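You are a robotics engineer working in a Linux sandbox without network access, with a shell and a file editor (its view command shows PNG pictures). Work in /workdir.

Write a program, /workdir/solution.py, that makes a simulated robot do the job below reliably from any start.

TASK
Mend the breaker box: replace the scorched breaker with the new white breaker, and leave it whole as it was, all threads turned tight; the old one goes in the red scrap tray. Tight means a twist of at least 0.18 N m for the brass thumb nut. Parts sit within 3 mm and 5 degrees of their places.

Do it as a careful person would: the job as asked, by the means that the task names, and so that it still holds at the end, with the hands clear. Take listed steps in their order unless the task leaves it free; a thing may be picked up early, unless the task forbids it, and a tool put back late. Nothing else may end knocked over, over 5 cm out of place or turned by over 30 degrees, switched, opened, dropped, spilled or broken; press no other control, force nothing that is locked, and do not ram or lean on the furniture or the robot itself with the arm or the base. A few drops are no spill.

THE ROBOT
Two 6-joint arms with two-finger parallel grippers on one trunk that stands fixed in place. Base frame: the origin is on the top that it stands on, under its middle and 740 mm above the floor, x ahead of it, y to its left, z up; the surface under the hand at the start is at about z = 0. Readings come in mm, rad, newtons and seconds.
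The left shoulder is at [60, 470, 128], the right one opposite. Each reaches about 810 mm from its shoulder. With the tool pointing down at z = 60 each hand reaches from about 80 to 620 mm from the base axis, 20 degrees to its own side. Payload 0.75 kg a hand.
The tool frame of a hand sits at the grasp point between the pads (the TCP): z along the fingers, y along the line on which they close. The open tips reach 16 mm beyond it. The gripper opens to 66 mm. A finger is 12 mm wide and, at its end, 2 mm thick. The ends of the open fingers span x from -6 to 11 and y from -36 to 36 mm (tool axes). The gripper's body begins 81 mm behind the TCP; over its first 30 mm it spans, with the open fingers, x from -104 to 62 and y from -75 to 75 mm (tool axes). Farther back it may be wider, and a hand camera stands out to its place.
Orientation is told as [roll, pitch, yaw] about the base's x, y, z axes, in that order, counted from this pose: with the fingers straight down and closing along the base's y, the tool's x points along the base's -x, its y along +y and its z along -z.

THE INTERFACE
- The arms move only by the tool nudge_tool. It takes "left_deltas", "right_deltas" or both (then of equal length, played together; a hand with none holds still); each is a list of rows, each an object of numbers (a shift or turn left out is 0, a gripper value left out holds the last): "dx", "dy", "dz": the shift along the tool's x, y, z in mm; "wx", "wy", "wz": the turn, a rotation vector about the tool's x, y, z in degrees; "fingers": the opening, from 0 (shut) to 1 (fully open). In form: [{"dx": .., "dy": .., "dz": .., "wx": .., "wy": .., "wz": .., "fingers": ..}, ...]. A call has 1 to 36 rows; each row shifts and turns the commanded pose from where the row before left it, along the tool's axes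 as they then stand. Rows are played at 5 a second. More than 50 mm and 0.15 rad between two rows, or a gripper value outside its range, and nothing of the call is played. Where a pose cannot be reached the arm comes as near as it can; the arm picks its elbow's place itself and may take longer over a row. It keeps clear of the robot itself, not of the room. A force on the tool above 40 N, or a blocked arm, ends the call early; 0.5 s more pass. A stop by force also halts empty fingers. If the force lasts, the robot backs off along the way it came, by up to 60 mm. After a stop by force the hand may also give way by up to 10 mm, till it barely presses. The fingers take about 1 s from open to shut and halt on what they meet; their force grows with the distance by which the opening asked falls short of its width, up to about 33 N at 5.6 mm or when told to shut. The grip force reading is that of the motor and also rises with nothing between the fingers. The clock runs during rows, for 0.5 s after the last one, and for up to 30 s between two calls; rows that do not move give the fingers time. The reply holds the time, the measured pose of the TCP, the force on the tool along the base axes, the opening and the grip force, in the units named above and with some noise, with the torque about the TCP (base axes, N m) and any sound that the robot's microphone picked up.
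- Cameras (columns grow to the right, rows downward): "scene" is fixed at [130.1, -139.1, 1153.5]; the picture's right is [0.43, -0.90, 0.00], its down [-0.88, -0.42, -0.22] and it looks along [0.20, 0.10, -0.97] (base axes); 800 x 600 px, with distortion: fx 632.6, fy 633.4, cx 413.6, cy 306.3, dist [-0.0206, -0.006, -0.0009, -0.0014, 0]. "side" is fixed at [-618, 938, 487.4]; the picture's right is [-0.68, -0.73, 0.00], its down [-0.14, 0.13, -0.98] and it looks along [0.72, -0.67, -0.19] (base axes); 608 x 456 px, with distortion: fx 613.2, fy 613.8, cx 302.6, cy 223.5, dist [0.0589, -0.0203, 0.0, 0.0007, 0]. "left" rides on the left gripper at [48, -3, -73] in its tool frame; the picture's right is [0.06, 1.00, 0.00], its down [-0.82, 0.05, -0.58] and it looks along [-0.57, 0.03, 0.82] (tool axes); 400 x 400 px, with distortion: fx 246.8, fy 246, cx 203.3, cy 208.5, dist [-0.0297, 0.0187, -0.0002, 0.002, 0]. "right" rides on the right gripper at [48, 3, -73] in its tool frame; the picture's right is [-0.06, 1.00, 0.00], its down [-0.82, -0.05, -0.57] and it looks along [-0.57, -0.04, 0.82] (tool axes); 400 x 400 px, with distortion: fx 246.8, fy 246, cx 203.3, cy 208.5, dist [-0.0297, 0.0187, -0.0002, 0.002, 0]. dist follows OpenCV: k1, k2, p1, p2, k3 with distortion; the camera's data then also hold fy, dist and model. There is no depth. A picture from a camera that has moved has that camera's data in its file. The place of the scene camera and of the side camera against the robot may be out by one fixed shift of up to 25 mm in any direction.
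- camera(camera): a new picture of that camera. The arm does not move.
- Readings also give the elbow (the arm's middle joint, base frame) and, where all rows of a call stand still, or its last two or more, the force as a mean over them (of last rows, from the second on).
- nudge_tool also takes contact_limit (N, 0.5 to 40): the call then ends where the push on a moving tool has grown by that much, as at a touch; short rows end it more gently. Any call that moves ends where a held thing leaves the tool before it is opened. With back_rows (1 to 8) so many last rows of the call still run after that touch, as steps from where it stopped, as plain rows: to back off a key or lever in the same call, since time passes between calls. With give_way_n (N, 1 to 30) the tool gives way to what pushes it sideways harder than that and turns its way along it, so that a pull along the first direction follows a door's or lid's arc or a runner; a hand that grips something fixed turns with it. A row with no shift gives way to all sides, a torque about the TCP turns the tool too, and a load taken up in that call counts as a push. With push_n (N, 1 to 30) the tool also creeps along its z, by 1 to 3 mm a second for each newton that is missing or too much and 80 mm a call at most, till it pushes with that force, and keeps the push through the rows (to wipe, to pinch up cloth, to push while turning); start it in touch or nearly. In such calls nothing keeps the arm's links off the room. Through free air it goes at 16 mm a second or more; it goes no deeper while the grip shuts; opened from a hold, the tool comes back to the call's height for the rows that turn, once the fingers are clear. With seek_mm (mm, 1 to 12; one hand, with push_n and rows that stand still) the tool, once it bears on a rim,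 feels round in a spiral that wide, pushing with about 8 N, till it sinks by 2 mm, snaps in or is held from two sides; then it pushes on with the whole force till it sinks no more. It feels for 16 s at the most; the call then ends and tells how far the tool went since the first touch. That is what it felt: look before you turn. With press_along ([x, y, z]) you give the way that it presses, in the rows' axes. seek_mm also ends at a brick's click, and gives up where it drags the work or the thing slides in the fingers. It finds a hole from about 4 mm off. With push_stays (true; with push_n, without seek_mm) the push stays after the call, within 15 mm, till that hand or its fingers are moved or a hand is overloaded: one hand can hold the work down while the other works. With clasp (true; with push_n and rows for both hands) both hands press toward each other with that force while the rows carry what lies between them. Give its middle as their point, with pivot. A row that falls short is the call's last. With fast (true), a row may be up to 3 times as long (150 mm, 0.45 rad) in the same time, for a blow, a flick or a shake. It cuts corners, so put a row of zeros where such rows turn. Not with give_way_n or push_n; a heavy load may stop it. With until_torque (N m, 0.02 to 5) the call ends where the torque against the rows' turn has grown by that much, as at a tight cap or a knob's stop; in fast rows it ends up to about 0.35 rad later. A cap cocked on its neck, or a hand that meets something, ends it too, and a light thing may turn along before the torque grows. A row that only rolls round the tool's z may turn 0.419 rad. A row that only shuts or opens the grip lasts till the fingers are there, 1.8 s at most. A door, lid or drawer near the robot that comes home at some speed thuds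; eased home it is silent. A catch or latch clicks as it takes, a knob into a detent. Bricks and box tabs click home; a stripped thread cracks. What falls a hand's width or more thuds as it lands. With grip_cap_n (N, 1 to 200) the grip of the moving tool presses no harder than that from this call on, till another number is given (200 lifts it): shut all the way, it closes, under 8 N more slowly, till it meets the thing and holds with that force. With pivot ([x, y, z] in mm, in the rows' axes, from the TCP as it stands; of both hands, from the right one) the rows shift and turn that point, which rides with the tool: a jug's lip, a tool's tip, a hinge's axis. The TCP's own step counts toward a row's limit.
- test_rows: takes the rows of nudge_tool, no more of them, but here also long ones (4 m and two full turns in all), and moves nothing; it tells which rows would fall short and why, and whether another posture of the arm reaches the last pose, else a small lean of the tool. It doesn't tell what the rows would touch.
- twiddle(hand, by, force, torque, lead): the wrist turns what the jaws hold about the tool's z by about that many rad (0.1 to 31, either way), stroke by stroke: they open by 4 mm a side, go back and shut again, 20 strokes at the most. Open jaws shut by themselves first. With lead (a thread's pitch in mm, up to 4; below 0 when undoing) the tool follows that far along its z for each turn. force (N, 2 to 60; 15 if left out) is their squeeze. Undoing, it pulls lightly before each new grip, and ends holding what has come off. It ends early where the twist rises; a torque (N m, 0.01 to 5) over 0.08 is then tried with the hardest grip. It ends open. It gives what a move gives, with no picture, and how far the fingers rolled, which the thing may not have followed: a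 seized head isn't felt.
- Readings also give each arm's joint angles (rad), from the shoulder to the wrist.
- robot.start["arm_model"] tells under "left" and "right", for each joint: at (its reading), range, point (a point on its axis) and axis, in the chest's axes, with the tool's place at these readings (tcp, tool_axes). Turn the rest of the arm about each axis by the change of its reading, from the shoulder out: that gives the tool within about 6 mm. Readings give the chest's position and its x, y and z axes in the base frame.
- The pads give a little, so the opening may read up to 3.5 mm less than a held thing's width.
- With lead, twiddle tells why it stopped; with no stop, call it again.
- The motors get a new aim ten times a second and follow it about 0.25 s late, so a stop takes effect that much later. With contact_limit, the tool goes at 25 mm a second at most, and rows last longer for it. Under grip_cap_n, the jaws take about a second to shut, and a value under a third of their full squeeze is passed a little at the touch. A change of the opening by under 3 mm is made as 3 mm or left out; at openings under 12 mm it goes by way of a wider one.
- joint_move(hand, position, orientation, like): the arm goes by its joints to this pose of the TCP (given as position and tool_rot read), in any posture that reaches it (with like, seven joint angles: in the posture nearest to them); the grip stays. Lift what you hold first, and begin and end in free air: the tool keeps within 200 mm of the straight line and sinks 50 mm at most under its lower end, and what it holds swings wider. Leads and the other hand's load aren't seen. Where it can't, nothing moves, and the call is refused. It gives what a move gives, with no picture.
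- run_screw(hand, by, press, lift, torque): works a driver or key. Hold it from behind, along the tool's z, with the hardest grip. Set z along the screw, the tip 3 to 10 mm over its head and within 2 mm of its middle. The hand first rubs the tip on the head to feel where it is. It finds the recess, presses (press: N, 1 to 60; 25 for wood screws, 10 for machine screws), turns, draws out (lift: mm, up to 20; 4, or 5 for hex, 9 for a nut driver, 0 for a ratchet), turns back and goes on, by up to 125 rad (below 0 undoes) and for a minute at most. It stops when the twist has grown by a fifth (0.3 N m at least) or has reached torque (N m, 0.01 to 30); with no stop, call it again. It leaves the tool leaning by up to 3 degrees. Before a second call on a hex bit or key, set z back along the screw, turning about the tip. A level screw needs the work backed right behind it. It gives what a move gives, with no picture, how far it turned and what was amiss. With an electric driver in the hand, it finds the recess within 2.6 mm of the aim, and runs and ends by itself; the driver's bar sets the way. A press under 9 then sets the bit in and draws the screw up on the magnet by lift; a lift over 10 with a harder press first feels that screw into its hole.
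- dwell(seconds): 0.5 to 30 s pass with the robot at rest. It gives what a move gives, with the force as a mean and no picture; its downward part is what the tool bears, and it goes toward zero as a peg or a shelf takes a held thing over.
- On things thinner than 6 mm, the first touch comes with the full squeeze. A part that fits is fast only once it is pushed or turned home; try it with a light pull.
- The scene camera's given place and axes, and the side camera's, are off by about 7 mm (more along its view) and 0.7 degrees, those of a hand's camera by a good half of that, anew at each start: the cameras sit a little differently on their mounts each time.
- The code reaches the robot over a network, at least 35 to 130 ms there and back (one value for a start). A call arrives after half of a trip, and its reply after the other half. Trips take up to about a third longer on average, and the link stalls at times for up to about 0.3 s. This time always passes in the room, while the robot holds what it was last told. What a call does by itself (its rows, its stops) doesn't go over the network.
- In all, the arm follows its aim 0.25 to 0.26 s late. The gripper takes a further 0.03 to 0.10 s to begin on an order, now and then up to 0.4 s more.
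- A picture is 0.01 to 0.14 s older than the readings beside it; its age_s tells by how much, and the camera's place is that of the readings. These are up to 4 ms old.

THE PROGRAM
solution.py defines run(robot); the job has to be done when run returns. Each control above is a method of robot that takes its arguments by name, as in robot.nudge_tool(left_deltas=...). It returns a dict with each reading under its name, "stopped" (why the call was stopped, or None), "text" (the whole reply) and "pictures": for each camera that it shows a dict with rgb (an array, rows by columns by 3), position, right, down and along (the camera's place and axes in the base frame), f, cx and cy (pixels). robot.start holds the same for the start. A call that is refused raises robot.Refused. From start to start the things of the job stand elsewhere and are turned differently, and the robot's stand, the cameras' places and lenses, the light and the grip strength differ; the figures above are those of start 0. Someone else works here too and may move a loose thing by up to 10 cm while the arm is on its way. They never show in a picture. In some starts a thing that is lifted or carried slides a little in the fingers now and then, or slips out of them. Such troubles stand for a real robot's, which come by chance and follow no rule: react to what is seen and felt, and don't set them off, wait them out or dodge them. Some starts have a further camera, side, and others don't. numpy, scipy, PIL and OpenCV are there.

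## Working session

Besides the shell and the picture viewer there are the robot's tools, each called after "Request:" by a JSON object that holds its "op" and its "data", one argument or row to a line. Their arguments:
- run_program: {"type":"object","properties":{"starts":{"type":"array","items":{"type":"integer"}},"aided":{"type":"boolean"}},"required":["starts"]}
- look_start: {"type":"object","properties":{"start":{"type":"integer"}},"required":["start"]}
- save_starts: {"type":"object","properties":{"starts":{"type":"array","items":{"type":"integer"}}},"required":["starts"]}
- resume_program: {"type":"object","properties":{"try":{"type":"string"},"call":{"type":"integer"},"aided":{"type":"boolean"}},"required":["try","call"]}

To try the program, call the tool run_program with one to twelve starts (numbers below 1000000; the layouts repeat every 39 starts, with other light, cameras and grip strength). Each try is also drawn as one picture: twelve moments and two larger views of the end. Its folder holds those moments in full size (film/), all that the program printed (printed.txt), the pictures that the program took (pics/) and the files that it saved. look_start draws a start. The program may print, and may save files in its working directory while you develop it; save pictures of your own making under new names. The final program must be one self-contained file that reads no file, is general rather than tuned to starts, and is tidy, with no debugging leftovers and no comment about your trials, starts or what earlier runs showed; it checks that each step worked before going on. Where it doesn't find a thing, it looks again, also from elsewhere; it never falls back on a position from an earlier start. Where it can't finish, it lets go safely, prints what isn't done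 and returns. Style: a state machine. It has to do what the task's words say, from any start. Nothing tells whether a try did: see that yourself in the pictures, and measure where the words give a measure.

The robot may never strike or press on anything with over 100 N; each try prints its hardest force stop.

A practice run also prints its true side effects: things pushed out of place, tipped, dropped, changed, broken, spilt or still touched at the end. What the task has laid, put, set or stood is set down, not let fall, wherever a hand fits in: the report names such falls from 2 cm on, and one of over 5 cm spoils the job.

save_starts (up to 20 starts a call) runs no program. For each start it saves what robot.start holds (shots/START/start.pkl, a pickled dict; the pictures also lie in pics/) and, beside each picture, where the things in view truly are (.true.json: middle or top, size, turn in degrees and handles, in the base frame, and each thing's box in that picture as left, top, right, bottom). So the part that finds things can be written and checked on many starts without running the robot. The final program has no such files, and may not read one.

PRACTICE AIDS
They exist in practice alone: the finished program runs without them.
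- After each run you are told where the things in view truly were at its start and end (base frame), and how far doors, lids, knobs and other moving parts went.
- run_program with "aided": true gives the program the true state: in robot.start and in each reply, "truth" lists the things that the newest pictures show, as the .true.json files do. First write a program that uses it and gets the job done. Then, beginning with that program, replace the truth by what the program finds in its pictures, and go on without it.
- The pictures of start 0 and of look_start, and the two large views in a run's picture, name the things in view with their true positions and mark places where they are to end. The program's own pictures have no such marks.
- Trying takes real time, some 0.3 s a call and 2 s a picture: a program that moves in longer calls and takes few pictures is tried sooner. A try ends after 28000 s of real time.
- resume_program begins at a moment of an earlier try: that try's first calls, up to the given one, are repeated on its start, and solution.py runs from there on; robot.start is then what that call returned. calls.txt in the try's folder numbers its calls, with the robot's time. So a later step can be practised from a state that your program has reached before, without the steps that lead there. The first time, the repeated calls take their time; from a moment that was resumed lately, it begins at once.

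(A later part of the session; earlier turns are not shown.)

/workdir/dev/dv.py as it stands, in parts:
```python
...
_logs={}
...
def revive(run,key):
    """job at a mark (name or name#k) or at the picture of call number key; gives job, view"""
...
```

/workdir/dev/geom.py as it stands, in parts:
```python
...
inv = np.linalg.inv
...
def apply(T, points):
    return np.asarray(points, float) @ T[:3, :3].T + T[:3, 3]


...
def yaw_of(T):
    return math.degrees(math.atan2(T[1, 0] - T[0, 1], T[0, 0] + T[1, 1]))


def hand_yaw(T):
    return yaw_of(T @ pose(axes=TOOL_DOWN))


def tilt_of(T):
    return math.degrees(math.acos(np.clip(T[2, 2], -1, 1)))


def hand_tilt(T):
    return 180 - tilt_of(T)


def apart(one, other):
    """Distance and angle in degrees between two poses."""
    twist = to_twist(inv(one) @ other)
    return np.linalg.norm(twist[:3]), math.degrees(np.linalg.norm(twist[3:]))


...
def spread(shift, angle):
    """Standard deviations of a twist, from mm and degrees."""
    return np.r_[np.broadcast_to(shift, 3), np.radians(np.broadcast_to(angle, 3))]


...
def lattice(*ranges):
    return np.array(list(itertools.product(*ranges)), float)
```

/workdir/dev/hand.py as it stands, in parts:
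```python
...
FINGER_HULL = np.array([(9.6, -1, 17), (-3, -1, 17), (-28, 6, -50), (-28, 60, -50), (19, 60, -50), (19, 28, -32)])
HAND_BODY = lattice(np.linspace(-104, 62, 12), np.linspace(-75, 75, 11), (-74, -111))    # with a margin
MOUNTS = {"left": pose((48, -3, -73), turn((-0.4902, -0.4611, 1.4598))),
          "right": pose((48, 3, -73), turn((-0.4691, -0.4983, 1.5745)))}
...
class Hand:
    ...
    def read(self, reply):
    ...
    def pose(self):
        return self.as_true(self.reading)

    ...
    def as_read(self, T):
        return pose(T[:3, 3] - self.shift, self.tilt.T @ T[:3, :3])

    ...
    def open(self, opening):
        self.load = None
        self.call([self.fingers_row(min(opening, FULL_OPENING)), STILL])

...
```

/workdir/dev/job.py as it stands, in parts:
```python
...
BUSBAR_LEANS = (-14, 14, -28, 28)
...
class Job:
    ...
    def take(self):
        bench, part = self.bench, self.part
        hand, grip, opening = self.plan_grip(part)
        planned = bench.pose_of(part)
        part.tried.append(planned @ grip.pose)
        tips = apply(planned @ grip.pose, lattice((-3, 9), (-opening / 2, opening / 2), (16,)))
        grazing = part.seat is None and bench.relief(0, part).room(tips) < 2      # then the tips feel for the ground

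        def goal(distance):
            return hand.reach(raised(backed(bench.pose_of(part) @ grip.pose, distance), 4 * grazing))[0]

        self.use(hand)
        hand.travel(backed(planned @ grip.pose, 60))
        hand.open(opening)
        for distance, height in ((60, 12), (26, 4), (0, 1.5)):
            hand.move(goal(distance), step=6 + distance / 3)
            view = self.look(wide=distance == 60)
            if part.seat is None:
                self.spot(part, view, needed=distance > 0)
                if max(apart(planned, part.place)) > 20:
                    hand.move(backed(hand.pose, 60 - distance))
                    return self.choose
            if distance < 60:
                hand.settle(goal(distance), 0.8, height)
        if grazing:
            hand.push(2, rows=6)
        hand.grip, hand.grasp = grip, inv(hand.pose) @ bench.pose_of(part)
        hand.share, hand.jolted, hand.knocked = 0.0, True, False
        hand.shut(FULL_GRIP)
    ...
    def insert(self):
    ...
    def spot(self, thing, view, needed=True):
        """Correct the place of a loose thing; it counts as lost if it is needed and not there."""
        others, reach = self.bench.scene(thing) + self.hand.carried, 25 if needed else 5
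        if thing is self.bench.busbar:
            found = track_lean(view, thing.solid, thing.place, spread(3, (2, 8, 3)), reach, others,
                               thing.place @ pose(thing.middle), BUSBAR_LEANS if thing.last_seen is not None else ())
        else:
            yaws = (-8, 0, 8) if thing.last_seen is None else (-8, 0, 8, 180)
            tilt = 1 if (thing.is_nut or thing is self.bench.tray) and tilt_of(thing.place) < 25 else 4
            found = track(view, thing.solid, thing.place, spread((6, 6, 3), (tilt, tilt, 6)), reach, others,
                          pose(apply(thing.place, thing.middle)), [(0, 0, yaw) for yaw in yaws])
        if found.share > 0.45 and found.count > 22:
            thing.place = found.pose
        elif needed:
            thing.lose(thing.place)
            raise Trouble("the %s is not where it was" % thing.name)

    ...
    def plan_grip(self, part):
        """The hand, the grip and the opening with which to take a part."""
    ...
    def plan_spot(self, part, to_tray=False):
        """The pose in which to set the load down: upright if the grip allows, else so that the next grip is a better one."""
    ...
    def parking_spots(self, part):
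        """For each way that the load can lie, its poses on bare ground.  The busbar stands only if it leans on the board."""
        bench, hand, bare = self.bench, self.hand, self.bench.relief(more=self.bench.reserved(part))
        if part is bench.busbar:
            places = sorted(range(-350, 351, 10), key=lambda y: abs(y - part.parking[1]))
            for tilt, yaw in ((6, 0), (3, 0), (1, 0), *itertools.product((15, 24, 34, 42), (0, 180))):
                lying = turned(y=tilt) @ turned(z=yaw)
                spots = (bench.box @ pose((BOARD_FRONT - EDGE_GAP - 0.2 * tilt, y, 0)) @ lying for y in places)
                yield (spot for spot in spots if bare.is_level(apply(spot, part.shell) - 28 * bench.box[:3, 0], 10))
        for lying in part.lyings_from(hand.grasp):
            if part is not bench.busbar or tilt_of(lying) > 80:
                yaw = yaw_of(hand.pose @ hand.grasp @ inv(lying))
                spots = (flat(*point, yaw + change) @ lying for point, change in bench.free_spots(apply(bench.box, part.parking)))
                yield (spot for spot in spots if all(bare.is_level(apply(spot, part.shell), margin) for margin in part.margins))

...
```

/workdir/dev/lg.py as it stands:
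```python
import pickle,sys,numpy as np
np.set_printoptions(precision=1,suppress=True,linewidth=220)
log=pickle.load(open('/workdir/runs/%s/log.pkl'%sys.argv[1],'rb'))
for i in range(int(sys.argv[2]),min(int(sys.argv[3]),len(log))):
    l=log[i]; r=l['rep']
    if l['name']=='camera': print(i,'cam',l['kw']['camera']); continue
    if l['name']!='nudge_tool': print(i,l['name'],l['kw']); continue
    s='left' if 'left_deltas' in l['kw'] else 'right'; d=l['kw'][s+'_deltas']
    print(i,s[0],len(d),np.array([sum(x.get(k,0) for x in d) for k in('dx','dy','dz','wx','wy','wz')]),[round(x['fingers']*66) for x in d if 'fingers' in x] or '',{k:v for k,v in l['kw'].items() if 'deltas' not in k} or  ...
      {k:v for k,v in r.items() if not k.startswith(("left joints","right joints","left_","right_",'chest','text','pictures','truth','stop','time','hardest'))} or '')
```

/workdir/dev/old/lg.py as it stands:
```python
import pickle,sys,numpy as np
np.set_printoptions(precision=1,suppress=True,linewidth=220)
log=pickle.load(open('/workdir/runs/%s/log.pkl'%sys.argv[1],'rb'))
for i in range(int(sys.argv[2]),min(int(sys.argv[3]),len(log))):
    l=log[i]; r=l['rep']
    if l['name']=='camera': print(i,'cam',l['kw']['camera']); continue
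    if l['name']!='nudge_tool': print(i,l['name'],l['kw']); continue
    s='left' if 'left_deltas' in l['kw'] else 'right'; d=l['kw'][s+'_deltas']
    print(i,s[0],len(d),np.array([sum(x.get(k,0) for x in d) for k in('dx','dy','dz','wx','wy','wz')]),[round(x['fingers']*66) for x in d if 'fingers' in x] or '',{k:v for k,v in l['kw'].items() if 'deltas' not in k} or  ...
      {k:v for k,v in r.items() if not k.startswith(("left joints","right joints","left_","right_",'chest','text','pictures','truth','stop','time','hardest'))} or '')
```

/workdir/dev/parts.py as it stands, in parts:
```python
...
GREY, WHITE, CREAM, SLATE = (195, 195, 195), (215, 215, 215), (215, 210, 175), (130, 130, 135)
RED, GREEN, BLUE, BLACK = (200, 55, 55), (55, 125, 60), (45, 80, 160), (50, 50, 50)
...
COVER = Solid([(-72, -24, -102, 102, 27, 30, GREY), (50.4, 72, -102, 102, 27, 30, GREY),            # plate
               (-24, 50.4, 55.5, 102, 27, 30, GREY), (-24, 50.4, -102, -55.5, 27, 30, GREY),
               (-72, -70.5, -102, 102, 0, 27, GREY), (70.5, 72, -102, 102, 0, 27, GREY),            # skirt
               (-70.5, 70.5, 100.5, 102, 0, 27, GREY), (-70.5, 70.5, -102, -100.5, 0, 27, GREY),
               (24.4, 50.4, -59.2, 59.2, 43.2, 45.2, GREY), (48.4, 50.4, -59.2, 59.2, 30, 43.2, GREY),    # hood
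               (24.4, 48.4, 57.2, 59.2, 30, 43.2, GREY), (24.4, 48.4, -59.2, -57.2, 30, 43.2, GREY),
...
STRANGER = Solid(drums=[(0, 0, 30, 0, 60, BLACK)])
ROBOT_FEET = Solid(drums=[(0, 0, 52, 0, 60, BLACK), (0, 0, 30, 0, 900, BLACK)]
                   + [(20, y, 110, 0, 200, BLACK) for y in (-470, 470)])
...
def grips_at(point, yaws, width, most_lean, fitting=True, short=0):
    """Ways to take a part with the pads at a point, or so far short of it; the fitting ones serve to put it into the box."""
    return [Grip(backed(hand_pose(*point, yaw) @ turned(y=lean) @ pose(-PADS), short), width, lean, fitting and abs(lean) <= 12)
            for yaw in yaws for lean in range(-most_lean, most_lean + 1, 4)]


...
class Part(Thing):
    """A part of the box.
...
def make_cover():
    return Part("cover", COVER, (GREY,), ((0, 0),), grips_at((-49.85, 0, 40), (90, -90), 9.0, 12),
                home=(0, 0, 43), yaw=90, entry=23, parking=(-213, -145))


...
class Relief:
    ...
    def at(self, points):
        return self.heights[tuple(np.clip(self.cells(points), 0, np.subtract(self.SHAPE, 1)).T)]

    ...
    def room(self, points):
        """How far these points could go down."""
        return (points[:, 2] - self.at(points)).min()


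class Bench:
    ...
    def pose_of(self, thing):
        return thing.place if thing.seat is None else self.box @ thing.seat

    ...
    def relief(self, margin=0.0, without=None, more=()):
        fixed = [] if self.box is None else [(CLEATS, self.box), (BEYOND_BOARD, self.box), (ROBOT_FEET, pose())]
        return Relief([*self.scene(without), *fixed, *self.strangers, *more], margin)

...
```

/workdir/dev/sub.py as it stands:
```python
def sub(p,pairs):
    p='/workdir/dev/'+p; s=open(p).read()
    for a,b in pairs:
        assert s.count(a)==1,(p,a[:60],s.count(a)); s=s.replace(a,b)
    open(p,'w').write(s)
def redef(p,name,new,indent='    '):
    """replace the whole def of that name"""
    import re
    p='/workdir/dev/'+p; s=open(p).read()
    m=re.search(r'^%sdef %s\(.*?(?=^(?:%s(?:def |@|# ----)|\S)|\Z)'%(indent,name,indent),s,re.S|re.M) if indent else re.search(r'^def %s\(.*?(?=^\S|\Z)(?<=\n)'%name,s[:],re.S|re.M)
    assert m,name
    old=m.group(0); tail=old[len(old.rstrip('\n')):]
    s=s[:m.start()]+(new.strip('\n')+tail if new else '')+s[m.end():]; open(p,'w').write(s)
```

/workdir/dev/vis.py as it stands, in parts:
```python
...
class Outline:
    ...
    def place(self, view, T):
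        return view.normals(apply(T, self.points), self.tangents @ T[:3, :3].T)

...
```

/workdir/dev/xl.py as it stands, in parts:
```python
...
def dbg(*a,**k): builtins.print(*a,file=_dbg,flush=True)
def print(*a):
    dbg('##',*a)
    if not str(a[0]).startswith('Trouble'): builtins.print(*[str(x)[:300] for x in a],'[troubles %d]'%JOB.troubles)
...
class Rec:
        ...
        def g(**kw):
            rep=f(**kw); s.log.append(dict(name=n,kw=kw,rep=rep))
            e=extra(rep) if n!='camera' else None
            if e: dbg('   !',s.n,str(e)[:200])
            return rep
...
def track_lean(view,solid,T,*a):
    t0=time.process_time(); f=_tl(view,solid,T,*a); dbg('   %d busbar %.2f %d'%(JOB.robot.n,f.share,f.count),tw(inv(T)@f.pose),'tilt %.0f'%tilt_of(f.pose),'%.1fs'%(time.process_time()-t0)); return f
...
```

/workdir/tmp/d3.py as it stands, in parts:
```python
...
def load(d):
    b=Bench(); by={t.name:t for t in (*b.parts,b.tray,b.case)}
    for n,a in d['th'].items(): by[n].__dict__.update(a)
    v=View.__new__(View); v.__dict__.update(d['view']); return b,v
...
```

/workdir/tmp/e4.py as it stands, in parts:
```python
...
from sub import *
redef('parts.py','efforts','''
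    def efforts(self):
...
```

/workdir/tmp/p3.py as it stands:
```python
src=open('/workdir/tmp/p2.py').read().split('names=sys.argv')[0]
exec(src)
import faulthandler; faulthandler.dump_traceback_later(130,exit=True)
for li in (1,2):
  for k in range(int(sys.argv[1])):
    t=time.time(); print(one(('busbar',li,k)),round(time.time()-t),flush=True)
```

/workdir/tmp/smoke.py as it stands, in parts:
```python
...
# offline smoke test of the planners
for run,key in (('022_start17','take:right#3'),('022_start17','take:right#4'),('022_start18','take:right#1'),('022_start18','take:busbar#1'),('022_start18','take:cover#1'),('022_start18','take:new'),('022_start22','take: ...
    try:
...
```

```bash
cd /workdir; python3 - <<'E'
import pickle,glob,numpy as np
from scipy.spatial.transform import Rotation as R
for d in sorted(glob.glob('runs/040_start15[1245]')):
    L=pickle.load(open(d+'/log.pkl','rb'))
    for i,l in enumerate(L):
        r=l['rep']
        for k,v in r.items():
            if 'out of reach' in k or 'leant on' in k:
                s='right'; A=R.from_euler('xyz',r[s+'_tool_rot']).as_matrix()@np.diag([-1,1,-1.]); p=np.array(r[s+'_position'])
                print(d[-3:],i,p,np.degrees(r[s+'_tool_rot']).round(),'back80',(p-80*A[:,2]).round(),'back220',(p-220*A[:,2]).round(),k[:40],v[:90])
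E
awk '/^DROP \(.busbar/{p=1} p{print}' runs/040_start154/dbg.txt | grep -v ' box \|^== recover' | cut -c1-150 | sed 's/ shift.*//' | head -150
```

```text
151 458 [186.1  -8.   40.4] [  2.  28. 179.] back80 [149.  -5. 111.] back220 [ 83.   1. 235.] right hand out of reach, approached as f row 3 (row 3: the arm would meet the robot's body; short by 4.0 mm and 0.0 rad)
151 468 [188.   -7.4  39.4] [  1.  28. 179.] back80 [151.  -5. 110.] back220 [ 86.   0. 234.] right hand out of reach, approached as f row 4 (row 4: the arm would meet the robot's body; short by 4.0 mm and 0.0 rad)
151 478 [187.6  -6.6  40.2] [  1.  28. 179.] back80 [150.  -4. 111.] back220 [ 85.   1. 235.] right hand out of reach, approached as f row 4 (row 4: the arm would meet the robot's body; short by 4.0 mm and 0.0 rad)
151 488 [187.   -7.8  40.1] [  2.  28. 179.] back80 [150.  -5. 111.] back220 [ 85.   1. 235.] right hand out of reach, approached as f row 4 (row 4: the arm would meet the robot's body; short by 4.0 mm and 0.0 rad)
152 442 [172.9   4.   48.5] [ -2.  26. 179.] back80 [137.   2. 120.] back220 [ 75.  -2. 245.] right hand out of reach, approached as f row 2 (row 2: the arm would meet the robot's body; short by 4.0 mm and 0.0 rad)
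DROP ('busbar', 'insert') [198.9  -6.8 139.3]
## Trouble: injected: held thing left tool.
   true [([117.0, -4.0, 6.0], -71.0, 109)]
   true [([117.0, -4.0, 6.0], -71.0, 109)]
== search:busbar 416 t 708.1
   419 busbar 0.00 0 [0. 0. 0. 0. 0. 0.] 0.0s
   419 detect busbar 1.00 106 (array([117.6,  -9.8,   5.3]), 19, 109) [([117.0, -4.0, 6.0], -71.0, 109)] 17.7s
   422 busbar 0.00 0 [0. 0. 0. 0. 0. 0.] 0.0s
   422 detect busbar 1.00 107 (array([117.2,  -9.3,   5.7]), 18, 108) [([117.0, -4.0, 6.0], -71.0, 109)] 27.3s
   true [([117.0, -4.0, 6.0], -71.0, 109)]
== take:busbar 422 t 735.4
   grip right lean 108 False open 53.0 tilt 1 yaw 19 0.0s
   426 busbar 0.84 100 [ 2.1 -2.1 -1.3  1.7 -4.6 -0. ] tilt 113 1.2s
   428 busbar 0.75 44 [ 4.1 -2.1  1.   0.7 -0.7 -0.8] tilt 113 0.9s
   434 busbar 0.73 44 [  6.2  -0.6  -0.9  -0.2 -18.6  -0.7] tilt 132 0.6s
== take:busbar 435 t 782.2
## Trouble: the busbar cannot be gripped as it lies.
   true [([117.0, -4.0, 6.0], -71.0, 109)]
== search:busbar 438 t 786.5
   442 busbar 0.00 0 [0. 0. 0. 0. 0. 0.] 0.0s
   442 detect busbar 0.98 108 (array([115.5,  -9.8,   7. ]), 14, 107) [([117.0, -4.0, 6.0], -71.0, 109)] 26.4s
   445 busbar 0.00 0 [0. 0. 0. 0. 0. 0.] 0.0s
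   445 detect busbar 1.00 107 (array([117.4,  -9.8,   8.9]), 18, 107) [([117.0, -4.0, 6.0], -71.0, 109)] 14.3s
   true [([117.0, -4.0, 6.0], -71.0, 109)]
== take:busbar 445 t 823.4
   grip right lean 108 False open 53.0 tilt 1 yaw 20 0.0s
   449 busbar 0.86 89 [-2.3 -0.3 -1.5  0.3 -7.3  0.1] tilt 114 0.7s
   451 busbar 0.78 50 [  8.3  -0.2  -0.1   0.2 -10.2   1.2] tilt 125 0.7s
   457 busbar 0.35 17 [-0.2  0.7  4.1 -0.  -3.9  0.1] tilt 129 0.6s
## Trouble: the right hand does not get to its goal.
   true [([125.0, -22.0, 6.0], -72.0, 109)]
== take:busbar 465 t 863.6
## Trouble: the busbar cannot be gripped as it lies.
   true [([125.0, -22.0, 6.0], -72.0, 109)]
== search:busbar 468 t 867.7
   473 busbar 0.00 0 [0. 0. 0. 0. 0. 0.] 0.0s
   473 detect busbar 1.00 101 (array([124.5, -28. ,   3.8]), 14, 108) [([125.0, -22.0, 6.0], -72.0, 109)] 17.7s
   476 busbar 0.00 0 [0. 0. 0. 0. 0. 0.] 0.0s
   476 detect busbar 0.97 97 (array([125.8, -27.2,   6.1]), 19, 108) [([125.0, -22.0, 6.0], -72.0, 109)] 18.8s
   true [([125.0, -22.0, 6.0], -72.0, 109)]
== take:busbar 476 t 898.6
   grip right lean 104 False open 46.0 tilt 4 yaw 19 0.0s
   480 busbar 0.75 78 [-2.7 -2.2 -1.5  0.  -2.2  1.9] tilt 110 0.8s
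   482 busbar 0.71 32 [ 1.   1.3 -1.7 -0.4 -7.9  0.2] tilt 118 0.7s
   487 busbar 0.88 43 [-0.6  2.4 -2.6  0.8  9.  -0.5] tilt 109 0.9s
## Trouble: the right hand does not get to its goal.
   true [([127.0, -23.0, 6.0], -72.0, 109)]
== take:busbar 493 t 939.9
   grip right lean 104 False open 53.0 tilt 5 yaw 19 0.1s
   499 busbar 0.90 90 [ 0.2 -6.   3.   0.5  0.8 -0.8] tilt 108 0.8s
   501 busbar 0.72 34 [  2.2  -0.1  -1.7  -0.7 -12.6   0.5] tilt 120 0.8s
   508 busbar 0.75 36 [-2.5 -1.3 -0.4 -0.1  4.  -0.1] tilt 117 0.8s
## Trouble: the right hand does not get to its goal.
   true [([144.0, -26.0, 6.0], -77.0, 109)]
== take:busbar 527 t 973.3
   grip right lean 112 False open 53.0 tilt 5 yaw 18 0.0s
   533 busbar 0.72 67 [ -5.1  -6.4 -10.6  -4.5   8.    1.1] tilt 109 1.3s
   535 busbar 0.90 79 [ 2.5 -0.2 -0.1 -0.1 -3.6 -0.7] tilt 112 0.8s
   settle 6 [-0.7  0.3  1.7 -0.6  0.5  0.3]
   543 busbar 0.84 52 [  2.5  -0.4  -1.5  -0.3 -12.4  -0.1] tilt 125 0.8s
   push 2 {'rows': 6} d [-0.3  1.2 -1.1] F [1.1 4.6 0.9] at None
== lift:busbar 549 t 997.9
   551 busbar 0.71 25 [-0.  0. -3. -0. -0.  0.] 0.1s
   551 busbar 0.33 12 [  6.3  -0.3  -3.5  -0.2 -14.9   0.1] tilt 139 1.2s
   true [([146.0, -27.0, 34.0], -77.0, 109)]
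== park:busbar 551 t 1000.0
   spot [139.1  40.7  10.3] tilt 110 hand 2 1.7s
   554 busbar 0.69 24 [-0.  0. -3. -0. -0.  0.] 0.0s
   554 busbar 1.00 24 [ 1.5  0.1 -2.   0.  -8.8 -0. ] tilt 119 1.2s
   557 busbar 0.66 23 [-0.  0. -3. -0. -0.  0.] 0.1s
   557 busbar 1.00 26 [  1.3  -0.3  -2.1   0.1 -17.2   0.1] tilt 127 1.2s
   ! 560 {'stopped': 'stopped in row 7 (right hand): the held thing left the tool; the commanded pose is now the measured one', 'stopped in row 7 (rig
   push 2 {'rows': 10} d [-1.3  1.1 -7. ] F [0.4 3.8 0.2] at [-211.9   91.8  -42.3  -42.9 -103.3  -30.9]
## Trouble: the busbar has slipped out.
   true [([146.0, 67.0, 6.0], -139.0, 109)]
   true [([146.0, 67.0, 6.0], -139.0, 109)]
== search:busbar 563 t 1024.3
   568 busbar 0.00 0 [0. 0. 0. 0. 0. 0.] 0.0s
   568 detect busbar 0.97 115 (array([151.4,  60.4,   3.8]), -46, 105) [([146.0, 67.0, 6.0], -139.0, 109)] 18.1s
   571 busbar 0.00 0 [0. 0. 0. 0. 0. 0.] 0.0s
   571 detect busbar 0.97 114 (array([151. ,  60.7,   3.9]), -47, 107) [([146.0, 67.0, 6.0], -139.0, 109)] 19.7s
   true [([146.0, 67.0, 6.0], -139.0, 109)]
== take:busbar 571 t 1058.3
   grip left lean 60 False open 46.0 tilt 47 yaw -48 0.5s
   575 busbar 0.85 72 [ 2.6 -2.8  1.4  0.2 -0.8 -1.6] tilt 108 0.7s
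   577 busbar 0.88 66 [ 1.4 -0.5 -0.5  0.4  0.9  0.4] tilt 107 0.8s
   581 busbar 0.89 40 [-0.2 -0.3  0.8  0.1  0.4 -0.2] tilt 107 1.1s
   push 2 {'rows': 6} d [-0.2 -1.6 -2. ] F [-1.2  7.   7.6] at None
== lift:busbar 583 t 1097.5
   585 busbar 0.71 24 [-0.   0.  -1.2 -0.   0.   0. ] 0.0s
   585 busbar 0.44 15 [0.  0.2 0.9 0.3 4.2 0.3] tilt 103 1.4s
   true [([147.0, 66.0, 31.0], -140.0, 110)]
== park:busbar 585 t 1099.5
   spot [175.    9.9   0. ] tilt 42 hand 23 0.2s
   588 busbar 0.74 25 [-0.   0.  -1.1 -0.   0.   0. ] 0.1s
   588 busbar 0.44 15 [0.2 0.3 0.7 0.5 3.  0.5] tilt 39 1.2s
   591 busbar 0.74 25 [-0.   0.  -1.2 -0.   0.   0. ] 0.0s
   591 busbar 0.47 16 [0.4 0.3 0.7 0.5 2.9 0.5] tilt 39 1.1s
   push 2 {'rows': 10} d [ 0.1  0.  -9.8] F [-1.   1.3  6.5] at [-175.3   60.1  -56.6  -64.3   -0.9 -167.7]
   push 2 {'rows': 14} d [ 1.4 -1.  -0.2] F [-3.3  6.5  6.7] at [-173.9   59.1  -56.8   64.4    0.6  167.8]
   598 busbar 1.00 77 [  1.4  -1.5  -0.8  -0.3 -11.8  -0.2] tilt 54 0.2s
   true [([186.0, 17.0, 9.0], 90.0, 55)]
== take:busbar 598 t 1128.3
   grip right lean 40 False open 53.0 tilt 14 yaw 180 0.1s
   605 busbar 0.90 80 [ 3.2 -3.9  2.   0.   1.   1.1] tilt 53 0.2s
   607 busbar 0.74 58 [-0.2  0.7  1.1 -0.1 -0.1 -0.3] tilt 53 0.3s
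   609 busbar 0.63 44 [-0.8  0.3  0.3  0.2  4.5  1.3] tilt 48 0.2s
   push 2 {'rows': 6} d [ 0.9  1.7 -3. ] F [ 3.2  9.1 -0.4] at None
== lift:busbar 614 t 1157.1
   616 busbar 0.36 25 [ 0.  0.  4. -0.  0.  0.] 0.1s
   616 busbar 1.00 56 [-1.5 -0.1 -0.9 -0.5 -4.8 -1. ] tilt 53 1.9s
   true [([186.0, 17.0, 40.0], 90.0, 55)]
== park:busbar 616 t 1159.1
   spot [178.8 -10.    0. ] tilt 24 hand 22 0.1s
   619 busbar 1.00 56 [ 0.  0. -0. -0. -0.  0.] 0.1s
   622 busbar 1.00 56 [-0.   0.  -0.2 -0.   0.   0. ] 0.1s
   push 2 {'rows': 10} d [-0.4  0.5 -5.8] F [-0.2 -0.1  5.9] at [-171.2   39.3  -54.8   37.1   -0.2  175.7]
   push 2 {'rows': 14} d [ 4.   0.6 -0.2] F [-2.8 -4.9  7.7] at [-167.3   40.   -55.   -37.3   -0.1 -175.7]
   629 busbar 0.90 52 [-3.3 -0.3 -0.8 -0.1  2.2 -0.2] tilt 22 0.2s
   true [([187.0, -2.0, 9.0], 91.0, 53)]
== take:busbar 629 t 1182.2
   grip right lean 0 True open 53.0 tilt 22 yaw -179 0.1s
   634 busbar 0.54 67 [ 10.5  -6.3   5.3  -1.  -14.5   2.4] tilt 36 0.3s
   636 busbar 0.54 66 [  5.2  -1.    3.7  -0.  -14.8  -1.1] tilt 51 0.2s
   ! 637 {'heard': 'pop'}
== fasten: 637 t 1192.5
   641 main switch 0.87 242 [ 0.3  0.2  0.7 -0.2 -0.4  0.1] 0.1s
   push 2 {'rows': 10} d [ 1.6  1.9 -9.4] F [ 8.7 12.4  6.1] at None
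   push 10  d [ 1.3  0.3 -0.3] F [ 3.8  5.6 12.2] at None
   push 16  d [-0.8  0.4  0. ] F [ 1.4  2.7 18.4] at None
   push 23  d [-0.4  1.  -0.2] F [ 0.   0.7 26.4] at None
   push 30  d [-0.1  1.1  0.2] F [-0.2 -0.1 33.5] at None
   push 1  d [ 1.2 -3.2  0. ] F [-5.5 -9.3  3.7] at None
   656 lighting breaker 0.86 218 [ 0.3  0.1 -1.  -0.  -0.6  0. ] 0.1s
   push 2 {'rows': 10} d [ 0.3  0.5 -8.1] F [2.3 3.8 9.3] at None
   push 10  d [ 0.   0.  -0.1] F [ 2.2  2.7 14. ] at None
   push 16  d [ 0.  -0.2  0. ] F [ 0.2 -1.2 18.5] at None
   push 23  d [ 0.  -0.1  0. ] F [-1.5 -3.9 26.4] at None
   push 30  d [ 0.   0.  -0.1] F [-3.7 -5.8 33.5] at None
   push 1  d [-0.3 -0.1  0.2] F [-4.1 -6.1  3.7] at None
   670 new breaker 0.98 225 [ 0.1  0.1 -0.5 -0.2 -0.4  0.1] 0.1s
   push 2 {'rows': 10} d [-0.6 -0.5 -7. ] F [-1.9 -3.8  5.9] at None
   push 10  d [ 0.  -0.1 -0.1] F [ 1.2 -1.4 10.7] at None
   push 16  d [0. 0. 0.] F [-0.3 -0.3 18.4] at None
   push 23  d [ 0.  -0.1 -0.1] F [-2.7 -5.4 26.5] at None
   push 30  d [ 0.  -0.1  0. ] F [-3.3 -6.6 31.8] at None
   push 1  d [0.1 0.5 0.1] F [-3.8 -5.4  6. ] at None
== take:busbar 681 t 1267.9
   grip right lean 24 False open 53.0 tilt 27 yaw -178 0.1s
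   685 busbar 0.45 37 [-12.1   4.6   2.    0.2  14.3  -1.3] tilt 37 0.3s
```

```bash
cd /workdir; cat > tmp/q2.py <<'E'
exec(open('/workdir/dev/dv.py').read())
j,v=revive('040_start154',636); h=j.hand; T=h.pose; print(T[:3,3],hand_tilt(T),hand_yaw(T))
rel=j.bench.relief(0,j.part)
for nm,P in (('body',HAND_BODY),('cam',lattice((35,72),(-22,22),(-60,)))):
    Q=apply(T,P); r=Q[:,2]-rel.at(Q); print(nm,r.min(),P[r.argmin()],Q[r.argmin()])
E
python3 tmp/q2.py; python3 dev/lg.py 040_start154 630 639 | cut -c1-220
```

```text
[208.2  -3.   67.7] 36.070058348613344 -178.0395239736301
body 2.5135369145401967 [ 62.  75. -74.] [303.7 -76.4  88.7]
cam -12.997579657723065 [ 72.  22. -60.] [302.2 -22.9  73.2]
630 r 4 [ 19.9   2.1 -58.1  -0.   -0.   -0. ]   -> [173.6, -18.2, 119.4] [  1.5  19.1 179. ] F [-0.8, 2.5, -4.6] tz 0.05 w 52.8 1184.4  
631 r 8 [ 38.   -6.7  11.7  -2.4 -43.7  -2.2]   -> [217.9, -13.1, 117.9] [  1.4 -24.4 177.4] F [-5.8, -11.3, -0.8] tz -0.05 w 52.8 1186.7  
632 r 2 [0. 0. 0. 0. 0. 0.] [53]  -> [217.4, -12.6, 118.2] [  1.4 -24.6 177.4] F [-5.9, -10.5, -2.3] tz -0.08 w 52.8 1187.7  
633 r 2 [14.2  1.3 36.4 -0.5  0.2  0.2]   -> [215.8, -13.1, 82.8] [  1.4 -24.3 177.5] F [0.6, 0.0, 3.0] tz 0.01 w 52.8 1188.7  
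634 cam right
635 r 3 [  8.   -7.5  22.9   1.6 -14.6  -2.5]   -> [209.9, -6.9, 63.2] [ -0.7 -38.5 179. ] F [-8.4, -14.3, 10.0] tz -0.67 w 52.8 1190.9  
636 cam right
637 r 2 [ -1.3   0.3 -34.4  -0.2   0.2   1.1]   -> [231.6, -8.0, 82.2] [ -0.1 -39.  178.9] F [-6.2, -9.7, -0.1] tz -0.11 w 52.8 1192.5  {'heard': 'pop'}
638 r 3 [-34.7  -0.7 -42.3   1.2   0.6  -1.2]   -> [231.2, -8.0, 121.1] [ -0.2 -39.1 179.2] F [2.5, 3.5, -3.9] tz -0.07 w 52.8 1193.8  
```

```bash
cd /workdir; cat > tmp/e5.py <<'E'
import sys; sys.path.insert(0,'/workdir/dev')
from sub import *
sub('hand.py',[
("""HAND_BODY = lattice(np.linspace(-104, 62, 12), np.linspace(-75, 75, 11), (-74, -111))    # with a margin
""","""HAND_BODY = np.vstack([lattice(np.linspace(-104, 62, 12), np.linspace(-75, 75, 11), (-74, -111)),     # with a margin
                       lattice((35, 52, 70), (-22, 0, 22), (-62,))])                                 # its camera
"""),])
sub('parts.py',[
("drums=[(0, 0, 52, 0, 60, BLACK), (0, 0, 30, 0, 900, BLACK)]","drums=[(0, 0, 62, 0, 70, BLACK), (0, 0, 34, 0, 900, BLACK)]"),
("""    return Part("cover", COVER, (GREY,), ((0, 0),), grips_at((-49.85, 0, 40), (90, -90), 9.0, 12),
                home=(0, 0, 43), yaw=90, entry=23, parking=(-213, -145))
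""","""    grips = grips_at((-49.85, 0, 40), (90, -90), 9.0, 12)                                  # by its handle
    grips += [grip for y in (0, -35, 35) for grip in grips_at((37.4, y, 41), (90, -90), 26.0, 12, False)]    # by its hood
    return Part("cover", COVER, (GREY,), ((0, 0),), grips, home=(0, 0, 43), yaw=90, entry=23, parking=(-213, -145))
"""),])
sub('job.py',[
("itertools.product((15, 24, 34, 42), (0, 180))","itertools.product((15, 34, 42), (0, 180))"),
("""                if max(apart(planned, part.place)) > 20:
""","""                if max(apart(planned, part.place)) > 20 or relief.room(apply(part.place @ grip.pose, HAND_BODY)) < -5:
"""),
("""        tips = apply(planned @ grip.pose, lattice((-3, 9), (-opening / 2, opening / 2), (16,)))
        grazing = part.seat is None and bench.relief(0, part).room(tips) < 2      # then the tips feel for the ground
""","""        relief, tips = bench.relief(0, part), lattice((-3, 9), (-opening / 2, opening / 2), (16,))
        grazing = part.seat is None and relief.room(apply(planned @ grip.pose, tips)) < 2    # they feel for the ground
"""),
("""            found = track_lean(view, thing.solid, thing.place, spread(3, (2, 8, 3)), reach, others,
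                               thing.place @ pose(thing.middle), BUSBAR_LEANS if thing.last_seen is not None else ())
""","""            leaning = tilt_of(thing.place) < 75
            unsure = leaning and (thing.last_seen is not None or tilt_of(thing.place) > 20)
            found = track_lean(view, thing.solid, thing.place, spread(3, (2, 8 if leaning else 1.5, 3)), reach, others,
                               thing.place @ pose(thing.middle), BUSBAR_LEANS if unsure else ())
"""),
])
E
python3 tmp/e5.py; cat > tmp/q3.py <<'E'
exec(open('/workdir/dev/dv.py').read())
for run in ('040_start153','040_start156','040_start151','040_start152','037_start141'):
  for k in ('take:cover#1','take:busbar'):
    try:
        j,_=revive(run,k); p=j.bench.cover
        if p.place is None: continue
        t=time.time(); h,g,o=j.plan_grip(p); T=p.place@g.pose
        j.hand=h; h.reading=h.as_read(T); h.load,h.grip,h.grasp=p,g,inv(g.pose); pl=p.place; p.place=None; S=j.plan_spot(p)
        print(run,k,pl[:3,3],round(tilt_of(pl)),h.side,g.lean,g.fitting,g.pose[:3,3],o,round(hand_tilt(T)),round(hand_yaw(T)),'->',S[:3,3],round(yaw_of(S)),round(time.time()-t,1))
    except Exception as e: print(run,k,repr(e))
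E
timeout 100 python3 tmp/q3.py & timeout 140 python3 tmp/p3.py 6; wait
```

```text
(1, 'busbar 54 at [127  50   0] yaw -8: r24 >6(h17 y0 0s) r0F') 1
(2, 'busbar 54 at [219  58  12] yaw -10: r40 >34(h6 y0 0s) r16 >6(h10 y0 0s) r0F') 1
(2, 'busbar 54 at [154 -13   0] yaw 3: r36 >33(h1 y0 0s) r16 >5(h9 y0 0s) r0F') 1
(2, 'busbar 54 at [219  62  12] yaw 7: r44 >34(h9 y0 0s) r20 >6(h14 y0 0s) r0F') 1
040_start153 take:cover#1 [153.  -67.2  11.8] 9 right 0 False [37.4 38.  51.5] 40.0 9 80 -> [  90. -190.    0.] -10 0.3
040_start153 take:busbar IndexError('list index out of range')
040_start156 take:cover#1 [201.9 -73.8  34.4] 29 right 0 False [37.4 38.  51.5] 40.0 29 77 -> [  80. -190.    0.] -13 0.2
040_start156 take:busbar IndexError('list index out of range')
040_start151 take:cover#1 [263.1 -44.2  55.9] 33 right 12 True [-49.9   5.1  49.6] 23.0 35 100 -> [  80. -190.    0.] 14 0.3
040_start151 take:busbar [  79.6 -187.9   -2.2] 1 right 0 True [-49.9   3.   50.5] 23.0 1 103 -> [  80. -190.    0.] 13 0.2
040_start152 take:cover#1 [267.1 -45.   50.2] 32 right 0 True [-49.9   3.   50.5] 23.0 32 93 -> [ 100. -190.    0.] 3 0.2
040_start152 take:busbar [  91.4 -192.    -1.2] 3 right 0 True [-49.9   3.   50.5] 23.0 3 93 -> [ 100. -190.    0.] 3 0.2
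037_start141 take:cover#1 IndexError('list index out of range')
037_start141 take:busbar [ 141.6 -125.3    8.4] 5 right -12 True [-49.9   0.8  50.9] 23.0 13 92 -> [ 100. -190.    0.] 1 0.3
(2, 'busbar 54 at [154  50   0] yaw -2: r36 >34(h2 y0 0s) r16 >6(h10 y0 0s) r0F') 1
(1, 'busbar 54 at [122 -27   0] yaw -6: r20 >5(h14 y0 0s) r0F') 0
(2, 'busbar 60 at [127  50   0] yaw -8: r56 >42(h13 y179 0s) r24 >15(h8 y179 0s) r0F') 1
(1, 'busbar 60 at [219  58  12] yaw -10: r16 >15(h1 y179 0s) r0F') 0
(2, 'busbar 60 at [154 -13   0] yaw 3: r48 >33(h13 y179 0s) r16 >14(h0 y179 0s) r0F') 1
(1, 'busbar 60 at [219  62  12] yaw 7: r20 >15(h5 y179 0s) r0F') 0
(2, 'busbar 60 at [154  50   0] yaw -2: r44 >34(h10 y179 0s) r16 >15(h1 y179 0s) r0F') 1
(2, 'busbar 60 at [122 -27   0] yaw -6: r56 >41(h13 y179 0s) r24 >14(h8 y179 0s) r0F') 1
```

```bash
cd /workdir; cat > tmp/q4.py <<'E'
import os; os.environ['OMP_NUM_THREADS']='1'; os.environ['OPENBLAS_NUM_THREADS']='1'
exec(open('/workdir/dev/dv.py').read())
import multiprocessing as mp,re,collections
def one(run):
    marks=pickle.load(open('/workdir/runs/%s/marks.pkl'%run,'rb')); _logs[run]=([{'rep':{}}],marks)
    txt=open('/workdir/runs/%s/dbg.txt'%run).read(); cnt=collections.Counter(); out=[]
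    for m in marks:
        nm=m[0]; k=cnt[nm]; cnt[nm]+=1
        if not nm.startswith(('take','park','scrap')): continue
        old=txt.split('== %s %d '%(nm,m[1]))[1].split('\n')[1].strip()
        j,_=revive(run,'%s#%d'%(nm,k))
        try:
            if nm.startswith('take'):
                h,g,o=j.plan_grip(j.part); T=j.bench.pose_of(j.part)@g.pose
                new='grip %s lean %s %s open %s tilt %.0f yaw %.0f'%(h.side,g.lean,g.fitting,o,hand_tilt(T),hand_yaw(T))
            else:
                T=j.plan_spot(j.part,nm.startswith('scrap')); new='spot %s tilt %.0f hand %.0f'%(T[:3,3],tilt_of(T),hand_tilt(T@inv(j.hand.grasp)))
        except Trouble as e: new=str(e)
        if not old.startswith(new): out.append('%s %s: %s  =>  %s'%(run,nm,old,new))
    return out
runs=sorted(os.path.basename(d) for d in glob.glob('/workdir/runs/034_*')+glob.glob('/workdir/runs/029_*'))
for o in mp.Pool(2).map(one,runs,1):
    for l in o: print(l)
E
time timeout 200 python3 tmp/q4.py | cut -c1-200 | head -70
```

```text
029_start108 park:busbar: spot [175.8  -8.9   0. ] tilt 6 hand 2 0.0s  =>  spot [175.6  -8.9   0. ] tilt 6 hand 2
029_start109 park:busbar: spot [180.7  -7.    0. ] tilt 6 hand 2 0.0s  =>  spot [180.5  -7.    0. ] tilt 6 hand 2
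029_start112 park:busbar: spot [185.3  -7.7   0. ] tilt 6 hand 2 0.0s  =>  spot [185.1  -7.7   0. ] tilt 6 hand 2
029_start116 park:busbar: spot [182.8  -6.2   0. ] tilt 6 hand 2 0.0s  =>  spot [182.6  -6.2   0. ] tilt 6 hand 2
029_start117 park:busbar: spot [177.9  -1.2   0. ] tilt 6 hand 5 0.0s  =>  spot [177.7  -1.2   0. ] tilt 6 hand 5
029_start118 park:busbar: spot [180.7  -8.2   0. ] tilt 6 hand 1 0.0s  =>  spot [180.5  -8.2   0. ] tilt 6 hand 1
029_start119 park:busbar: spot [178.3  -6.4   0. ] tilt 6 hand 2 0.0s  =>  spot [178.1  -6.4   0. ] tilt 6 hand 2
029_start119 take:busbar: grip right lean -28 False open 53.0 tilt 2 yaw 0 0.7s  =>  grip right lean -20 False open 53.0 tilt 6 yaw 0
029_start119 park:busbar: spot [178.3  -6.4   0. ] tilt 6 hand 27 0.0s  =>  spot [177.8  33.6   0. ] tilt 6 hand 27
029_start119 take:busbar: ## Trouble: the busbar cannot be gripped as it lies.  =>  the busbar cannot be gripped as it lies
029_start119 take:busbar: ## Trouble: the busbar cannot be gripped as it lies.  =>  grip right lean 104 False open 46.0 tilt 25 yaw 3
029_start119 take:busbar: ## Trouble: the busbar cannot be gripped as it lies.  =>  grip right lean 100 False open 46.0 tilt 9 yaw 2
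029_start119 take:busbar: ## Trouble: the busbar cannot be gripped as it lies.  =>  grip right lean 108 False open 46.0 tilt 17 yaw 3
029_start119 take:busbar: ## Trouble: the busbar cannot be gripped as it lies.  =>  grip right lean 104 False open 46.0 tilt 18 yaw 3
029_start119 take:busbar: ## Trouble: the busbar cannot be gripped as it lies.  =>  grip right lean 100 False open 46.0 tilt 20 yaw 2
029_start119 take:busbar: ## Trouble: the busbar cannot be gripped as it lies.  =>  the busbar cannot be gripped as it lies
029_start119 take:busbar: ## Trouble: the busbar cannot be gripped as it lies.  =>  the busbar cannot be gripped as it lies
029_start119 take:busbar: ## Trouble: the busbar cannot be gripped as it lies.  =>  the busbar cannot be gripped as it lies
029_start119 take:busbar: ## Trouble: the busbar cannot be gripped as it lies.  =>  grip right lean 104 False open 46.0 tilt 17 yaw 2
029_start119 take:busbar: ## Trouble: the busbar cannot be gripped as it lies.  =>  grip right lean 108 False open 46.0 tilt 16 yaw 3
029_start119 take:busbar: ## Trouble: the busbar cannot be gripped as it lies.  =>  grip right lean 104 False open 46.0 tilt 17 yaw 2
029_start119 take:busbar: ## Trouble: the busbar cannot be gripped as it lies.  =>  grip right lean 108 False open 46.0 tilt 15 yaw 3
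029_start119 take:busbar: ## Trouble: the busbar cannot be gripped as it lies.  =>  grip right lean 100 False open 46.0 tilt 20 yaw 2
029_start119 take:busbar: ## Trouble: the busbar cannot be gripped as it lies.  =>  grip right lean 100 False open 46.0 tilt 19 yaw 2
029_start119 take:busbar: ## Trouble: the busbar cannot be gripped as it lies.  =>  grip right lean 108 False open 46.0 tilt 14 yaw 3
029_start119 take:busbar: ## Trouble: the busbar cannot be gripped as it lies.  =>  grip right lean 100 False open 46.0 tilt 18 yaw 2
029_start119 take:busbar: ## Trouble: the busbar cannot be gripped as it lies.  =>  grip right lean 104 False open 46.0 tilt 22 yaw 3
029_start119 take:busbar: ## Trouble: the busbar cannot be gripped as it lies.  =>  grip right lean 108 False open 46.0 tilt 16 yaw 3
029_start119 take:busbar: ## Trouble: the busbar cannot be gripped as it lies.  =>  grip right lean 100 False open 46.0 tilt 20 yaw 2
029_start120 park:busbar: spot [176.6  -4.1   0. ] tilt 6 hand 2 0.0s  =>  spot [176.4  -4.1   0. ] tilt 6 hand 2
029_start121 park:busbar: spot [179.9   1.4   0. ] tilt 6 hand 4 0.0s  =>  spot [179.7   1.4   0. ] tilt 6 hand 4
029_start122 park:busbar: spot [180.6   0.2   0. ] tilt 6 hand 5 0.0s  =>  spot [180.4   0.2   0. ] tilt 6 hand 5
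029_start123 park:busbar: spot [185.5 -13.    0. ] tilt 6 hand 2 0.0s  =>  spot [185.3 -13.    0. ] tilt 6 hand 2
029_start124 park:busbar: spot [179.5  -7.7   0. ] tilt 6 hand 2 0.0s  =>  spot [179.3  -7.7   0. ] tilt 6 hand 2
034_start127 take:busbar: grip right lean -20 False open 53.0 tilt 1 yaw -0 0.5s  =>  grip right lean -16 False open 53.0 tilt 3 yaw -0
034_start134 take:busbar: grip right lean -24 False open 53.0 tilt 0 yaw -0 0.5s  =>  grip right lean -20 False open 53.0 tilt 4 yaw -0
real	1m26.831s
user	2m45.846s
sys	0m0.853s
```

```bash
cd /workdir; ls dev dev/old tmp | head -150; cat dev/final.sh; wc dev/*.py
```

```text
dev:
bx.sh
dv.py
final.sh
geom.py
hand.py
head.py
job.py
lg.py
mont.py
old
parts.py
sh.sh
sub.py
tr.sh
vis.py
xl.py

dev/old:
ba.py
dv.py
e1.py
e2.py
e3.py
e4.py
e5.py
final_035.py
fing.py
geom.py
geom_024.py
geom_025.py
geom_026.py
geom_029.py
geom_034.py
geom_037.py
hand.py
hand_020.py
hand_021.py
hand_022.py
hand_023.py
hand_024.py
hand_025.py
hand_026.py
hand_029.py
hand_034.py
hand_037.py
harness.py
head.py
head_024.py
head_025.py
head_026.py
head_029.py
head_034.py
head_037.py
job.py
job0.py
job_020.py
job_021.py
job_022.py
job_023.py
job_024.py
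job_025.py
job_026.py
job_029.py
job_034.py
job_037.py
kin0.py
lg.py
lib0.py
mont.py
parts.py
parts_020.py
parts_021.py
parts_022.py
parts_023.py
parts_024.py
parts_025.py
parts_026.py
parts_029.py
parts_034.py
parts_037.py
pm.py
rec.py
vis.py
vis_020.py
vis_021.py
vis_022.py
vis_023.py
vis_024.py
vis_025.py
vis_026.py
vis_029.py
vis_034.py
vis_037.py
xl.py
xl_021.py
xl_022.py

tmp:
P2.pkl
a.png
b.png
b1.py
b2.py
b3.py
b4.py
b5.py
bus.pkl
c1.py
c2.py
c3.py
c4.py
c5.py
d1.py
d2.py
d3.py
d4.py
e1.py
e2.py
e3.py
e4.py
e5.py
e6.py
eps_022_start11.pkl
eps_022_start12.pkl
eps_022_start17.pkl
eps_022_start18.pkl
eps_022_start19.pkl
eps_022_start2.pkl
eps_022_start20.pkl
eps_022_start21.pkl
eps_022_start22.pkl
eps_022_start23.pkl
eps_022_start38.pkl
eps_022_start9.pkl
eps_023_start24.pkl
eps_023_start25.pkl
eps_023_start26.pkl
eps_023_start27.pkl
eps_023_start28.pkl
eps_023_start29.pkl
eps_023_start30.pkl
eps_023_start31.pkl
eps_023_start32.pkl
eps_023_start34.pkl
eps_023_start36.pkl
eps_023_start37.pkl
eps_024_start0.pkl
eps_024_start17.pkl
eps_024_start20.pkl
#!/bin/bash
cd /workdir; (cat dev/head.py dev/geom.py; echo; echo; cat dev/vis.py; echo; echo; cat dev/hand.py; echo; echo; cat dev/parts.py; echo; echo; cat dev/job.py) > solution.py; python3 -m py_compile solution.py
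    59    247   3640 dev/dv.py
   103    284   2465 dev/geom.py
   384   2376  20658 dev/hand.py
    16     97    582 dev/head.py
   735   3969  36332 dev/job.py
    10     71   1017 dev/lg.py
    13     57    769 dev/mont.py
   371   2989  22648 dev/parts.py
    13     45    658 dev/sub.py
   383   2659  21258 dev/vis.py
   111    457   6778 dev/xl.py
  2198  13251 116805 total
```

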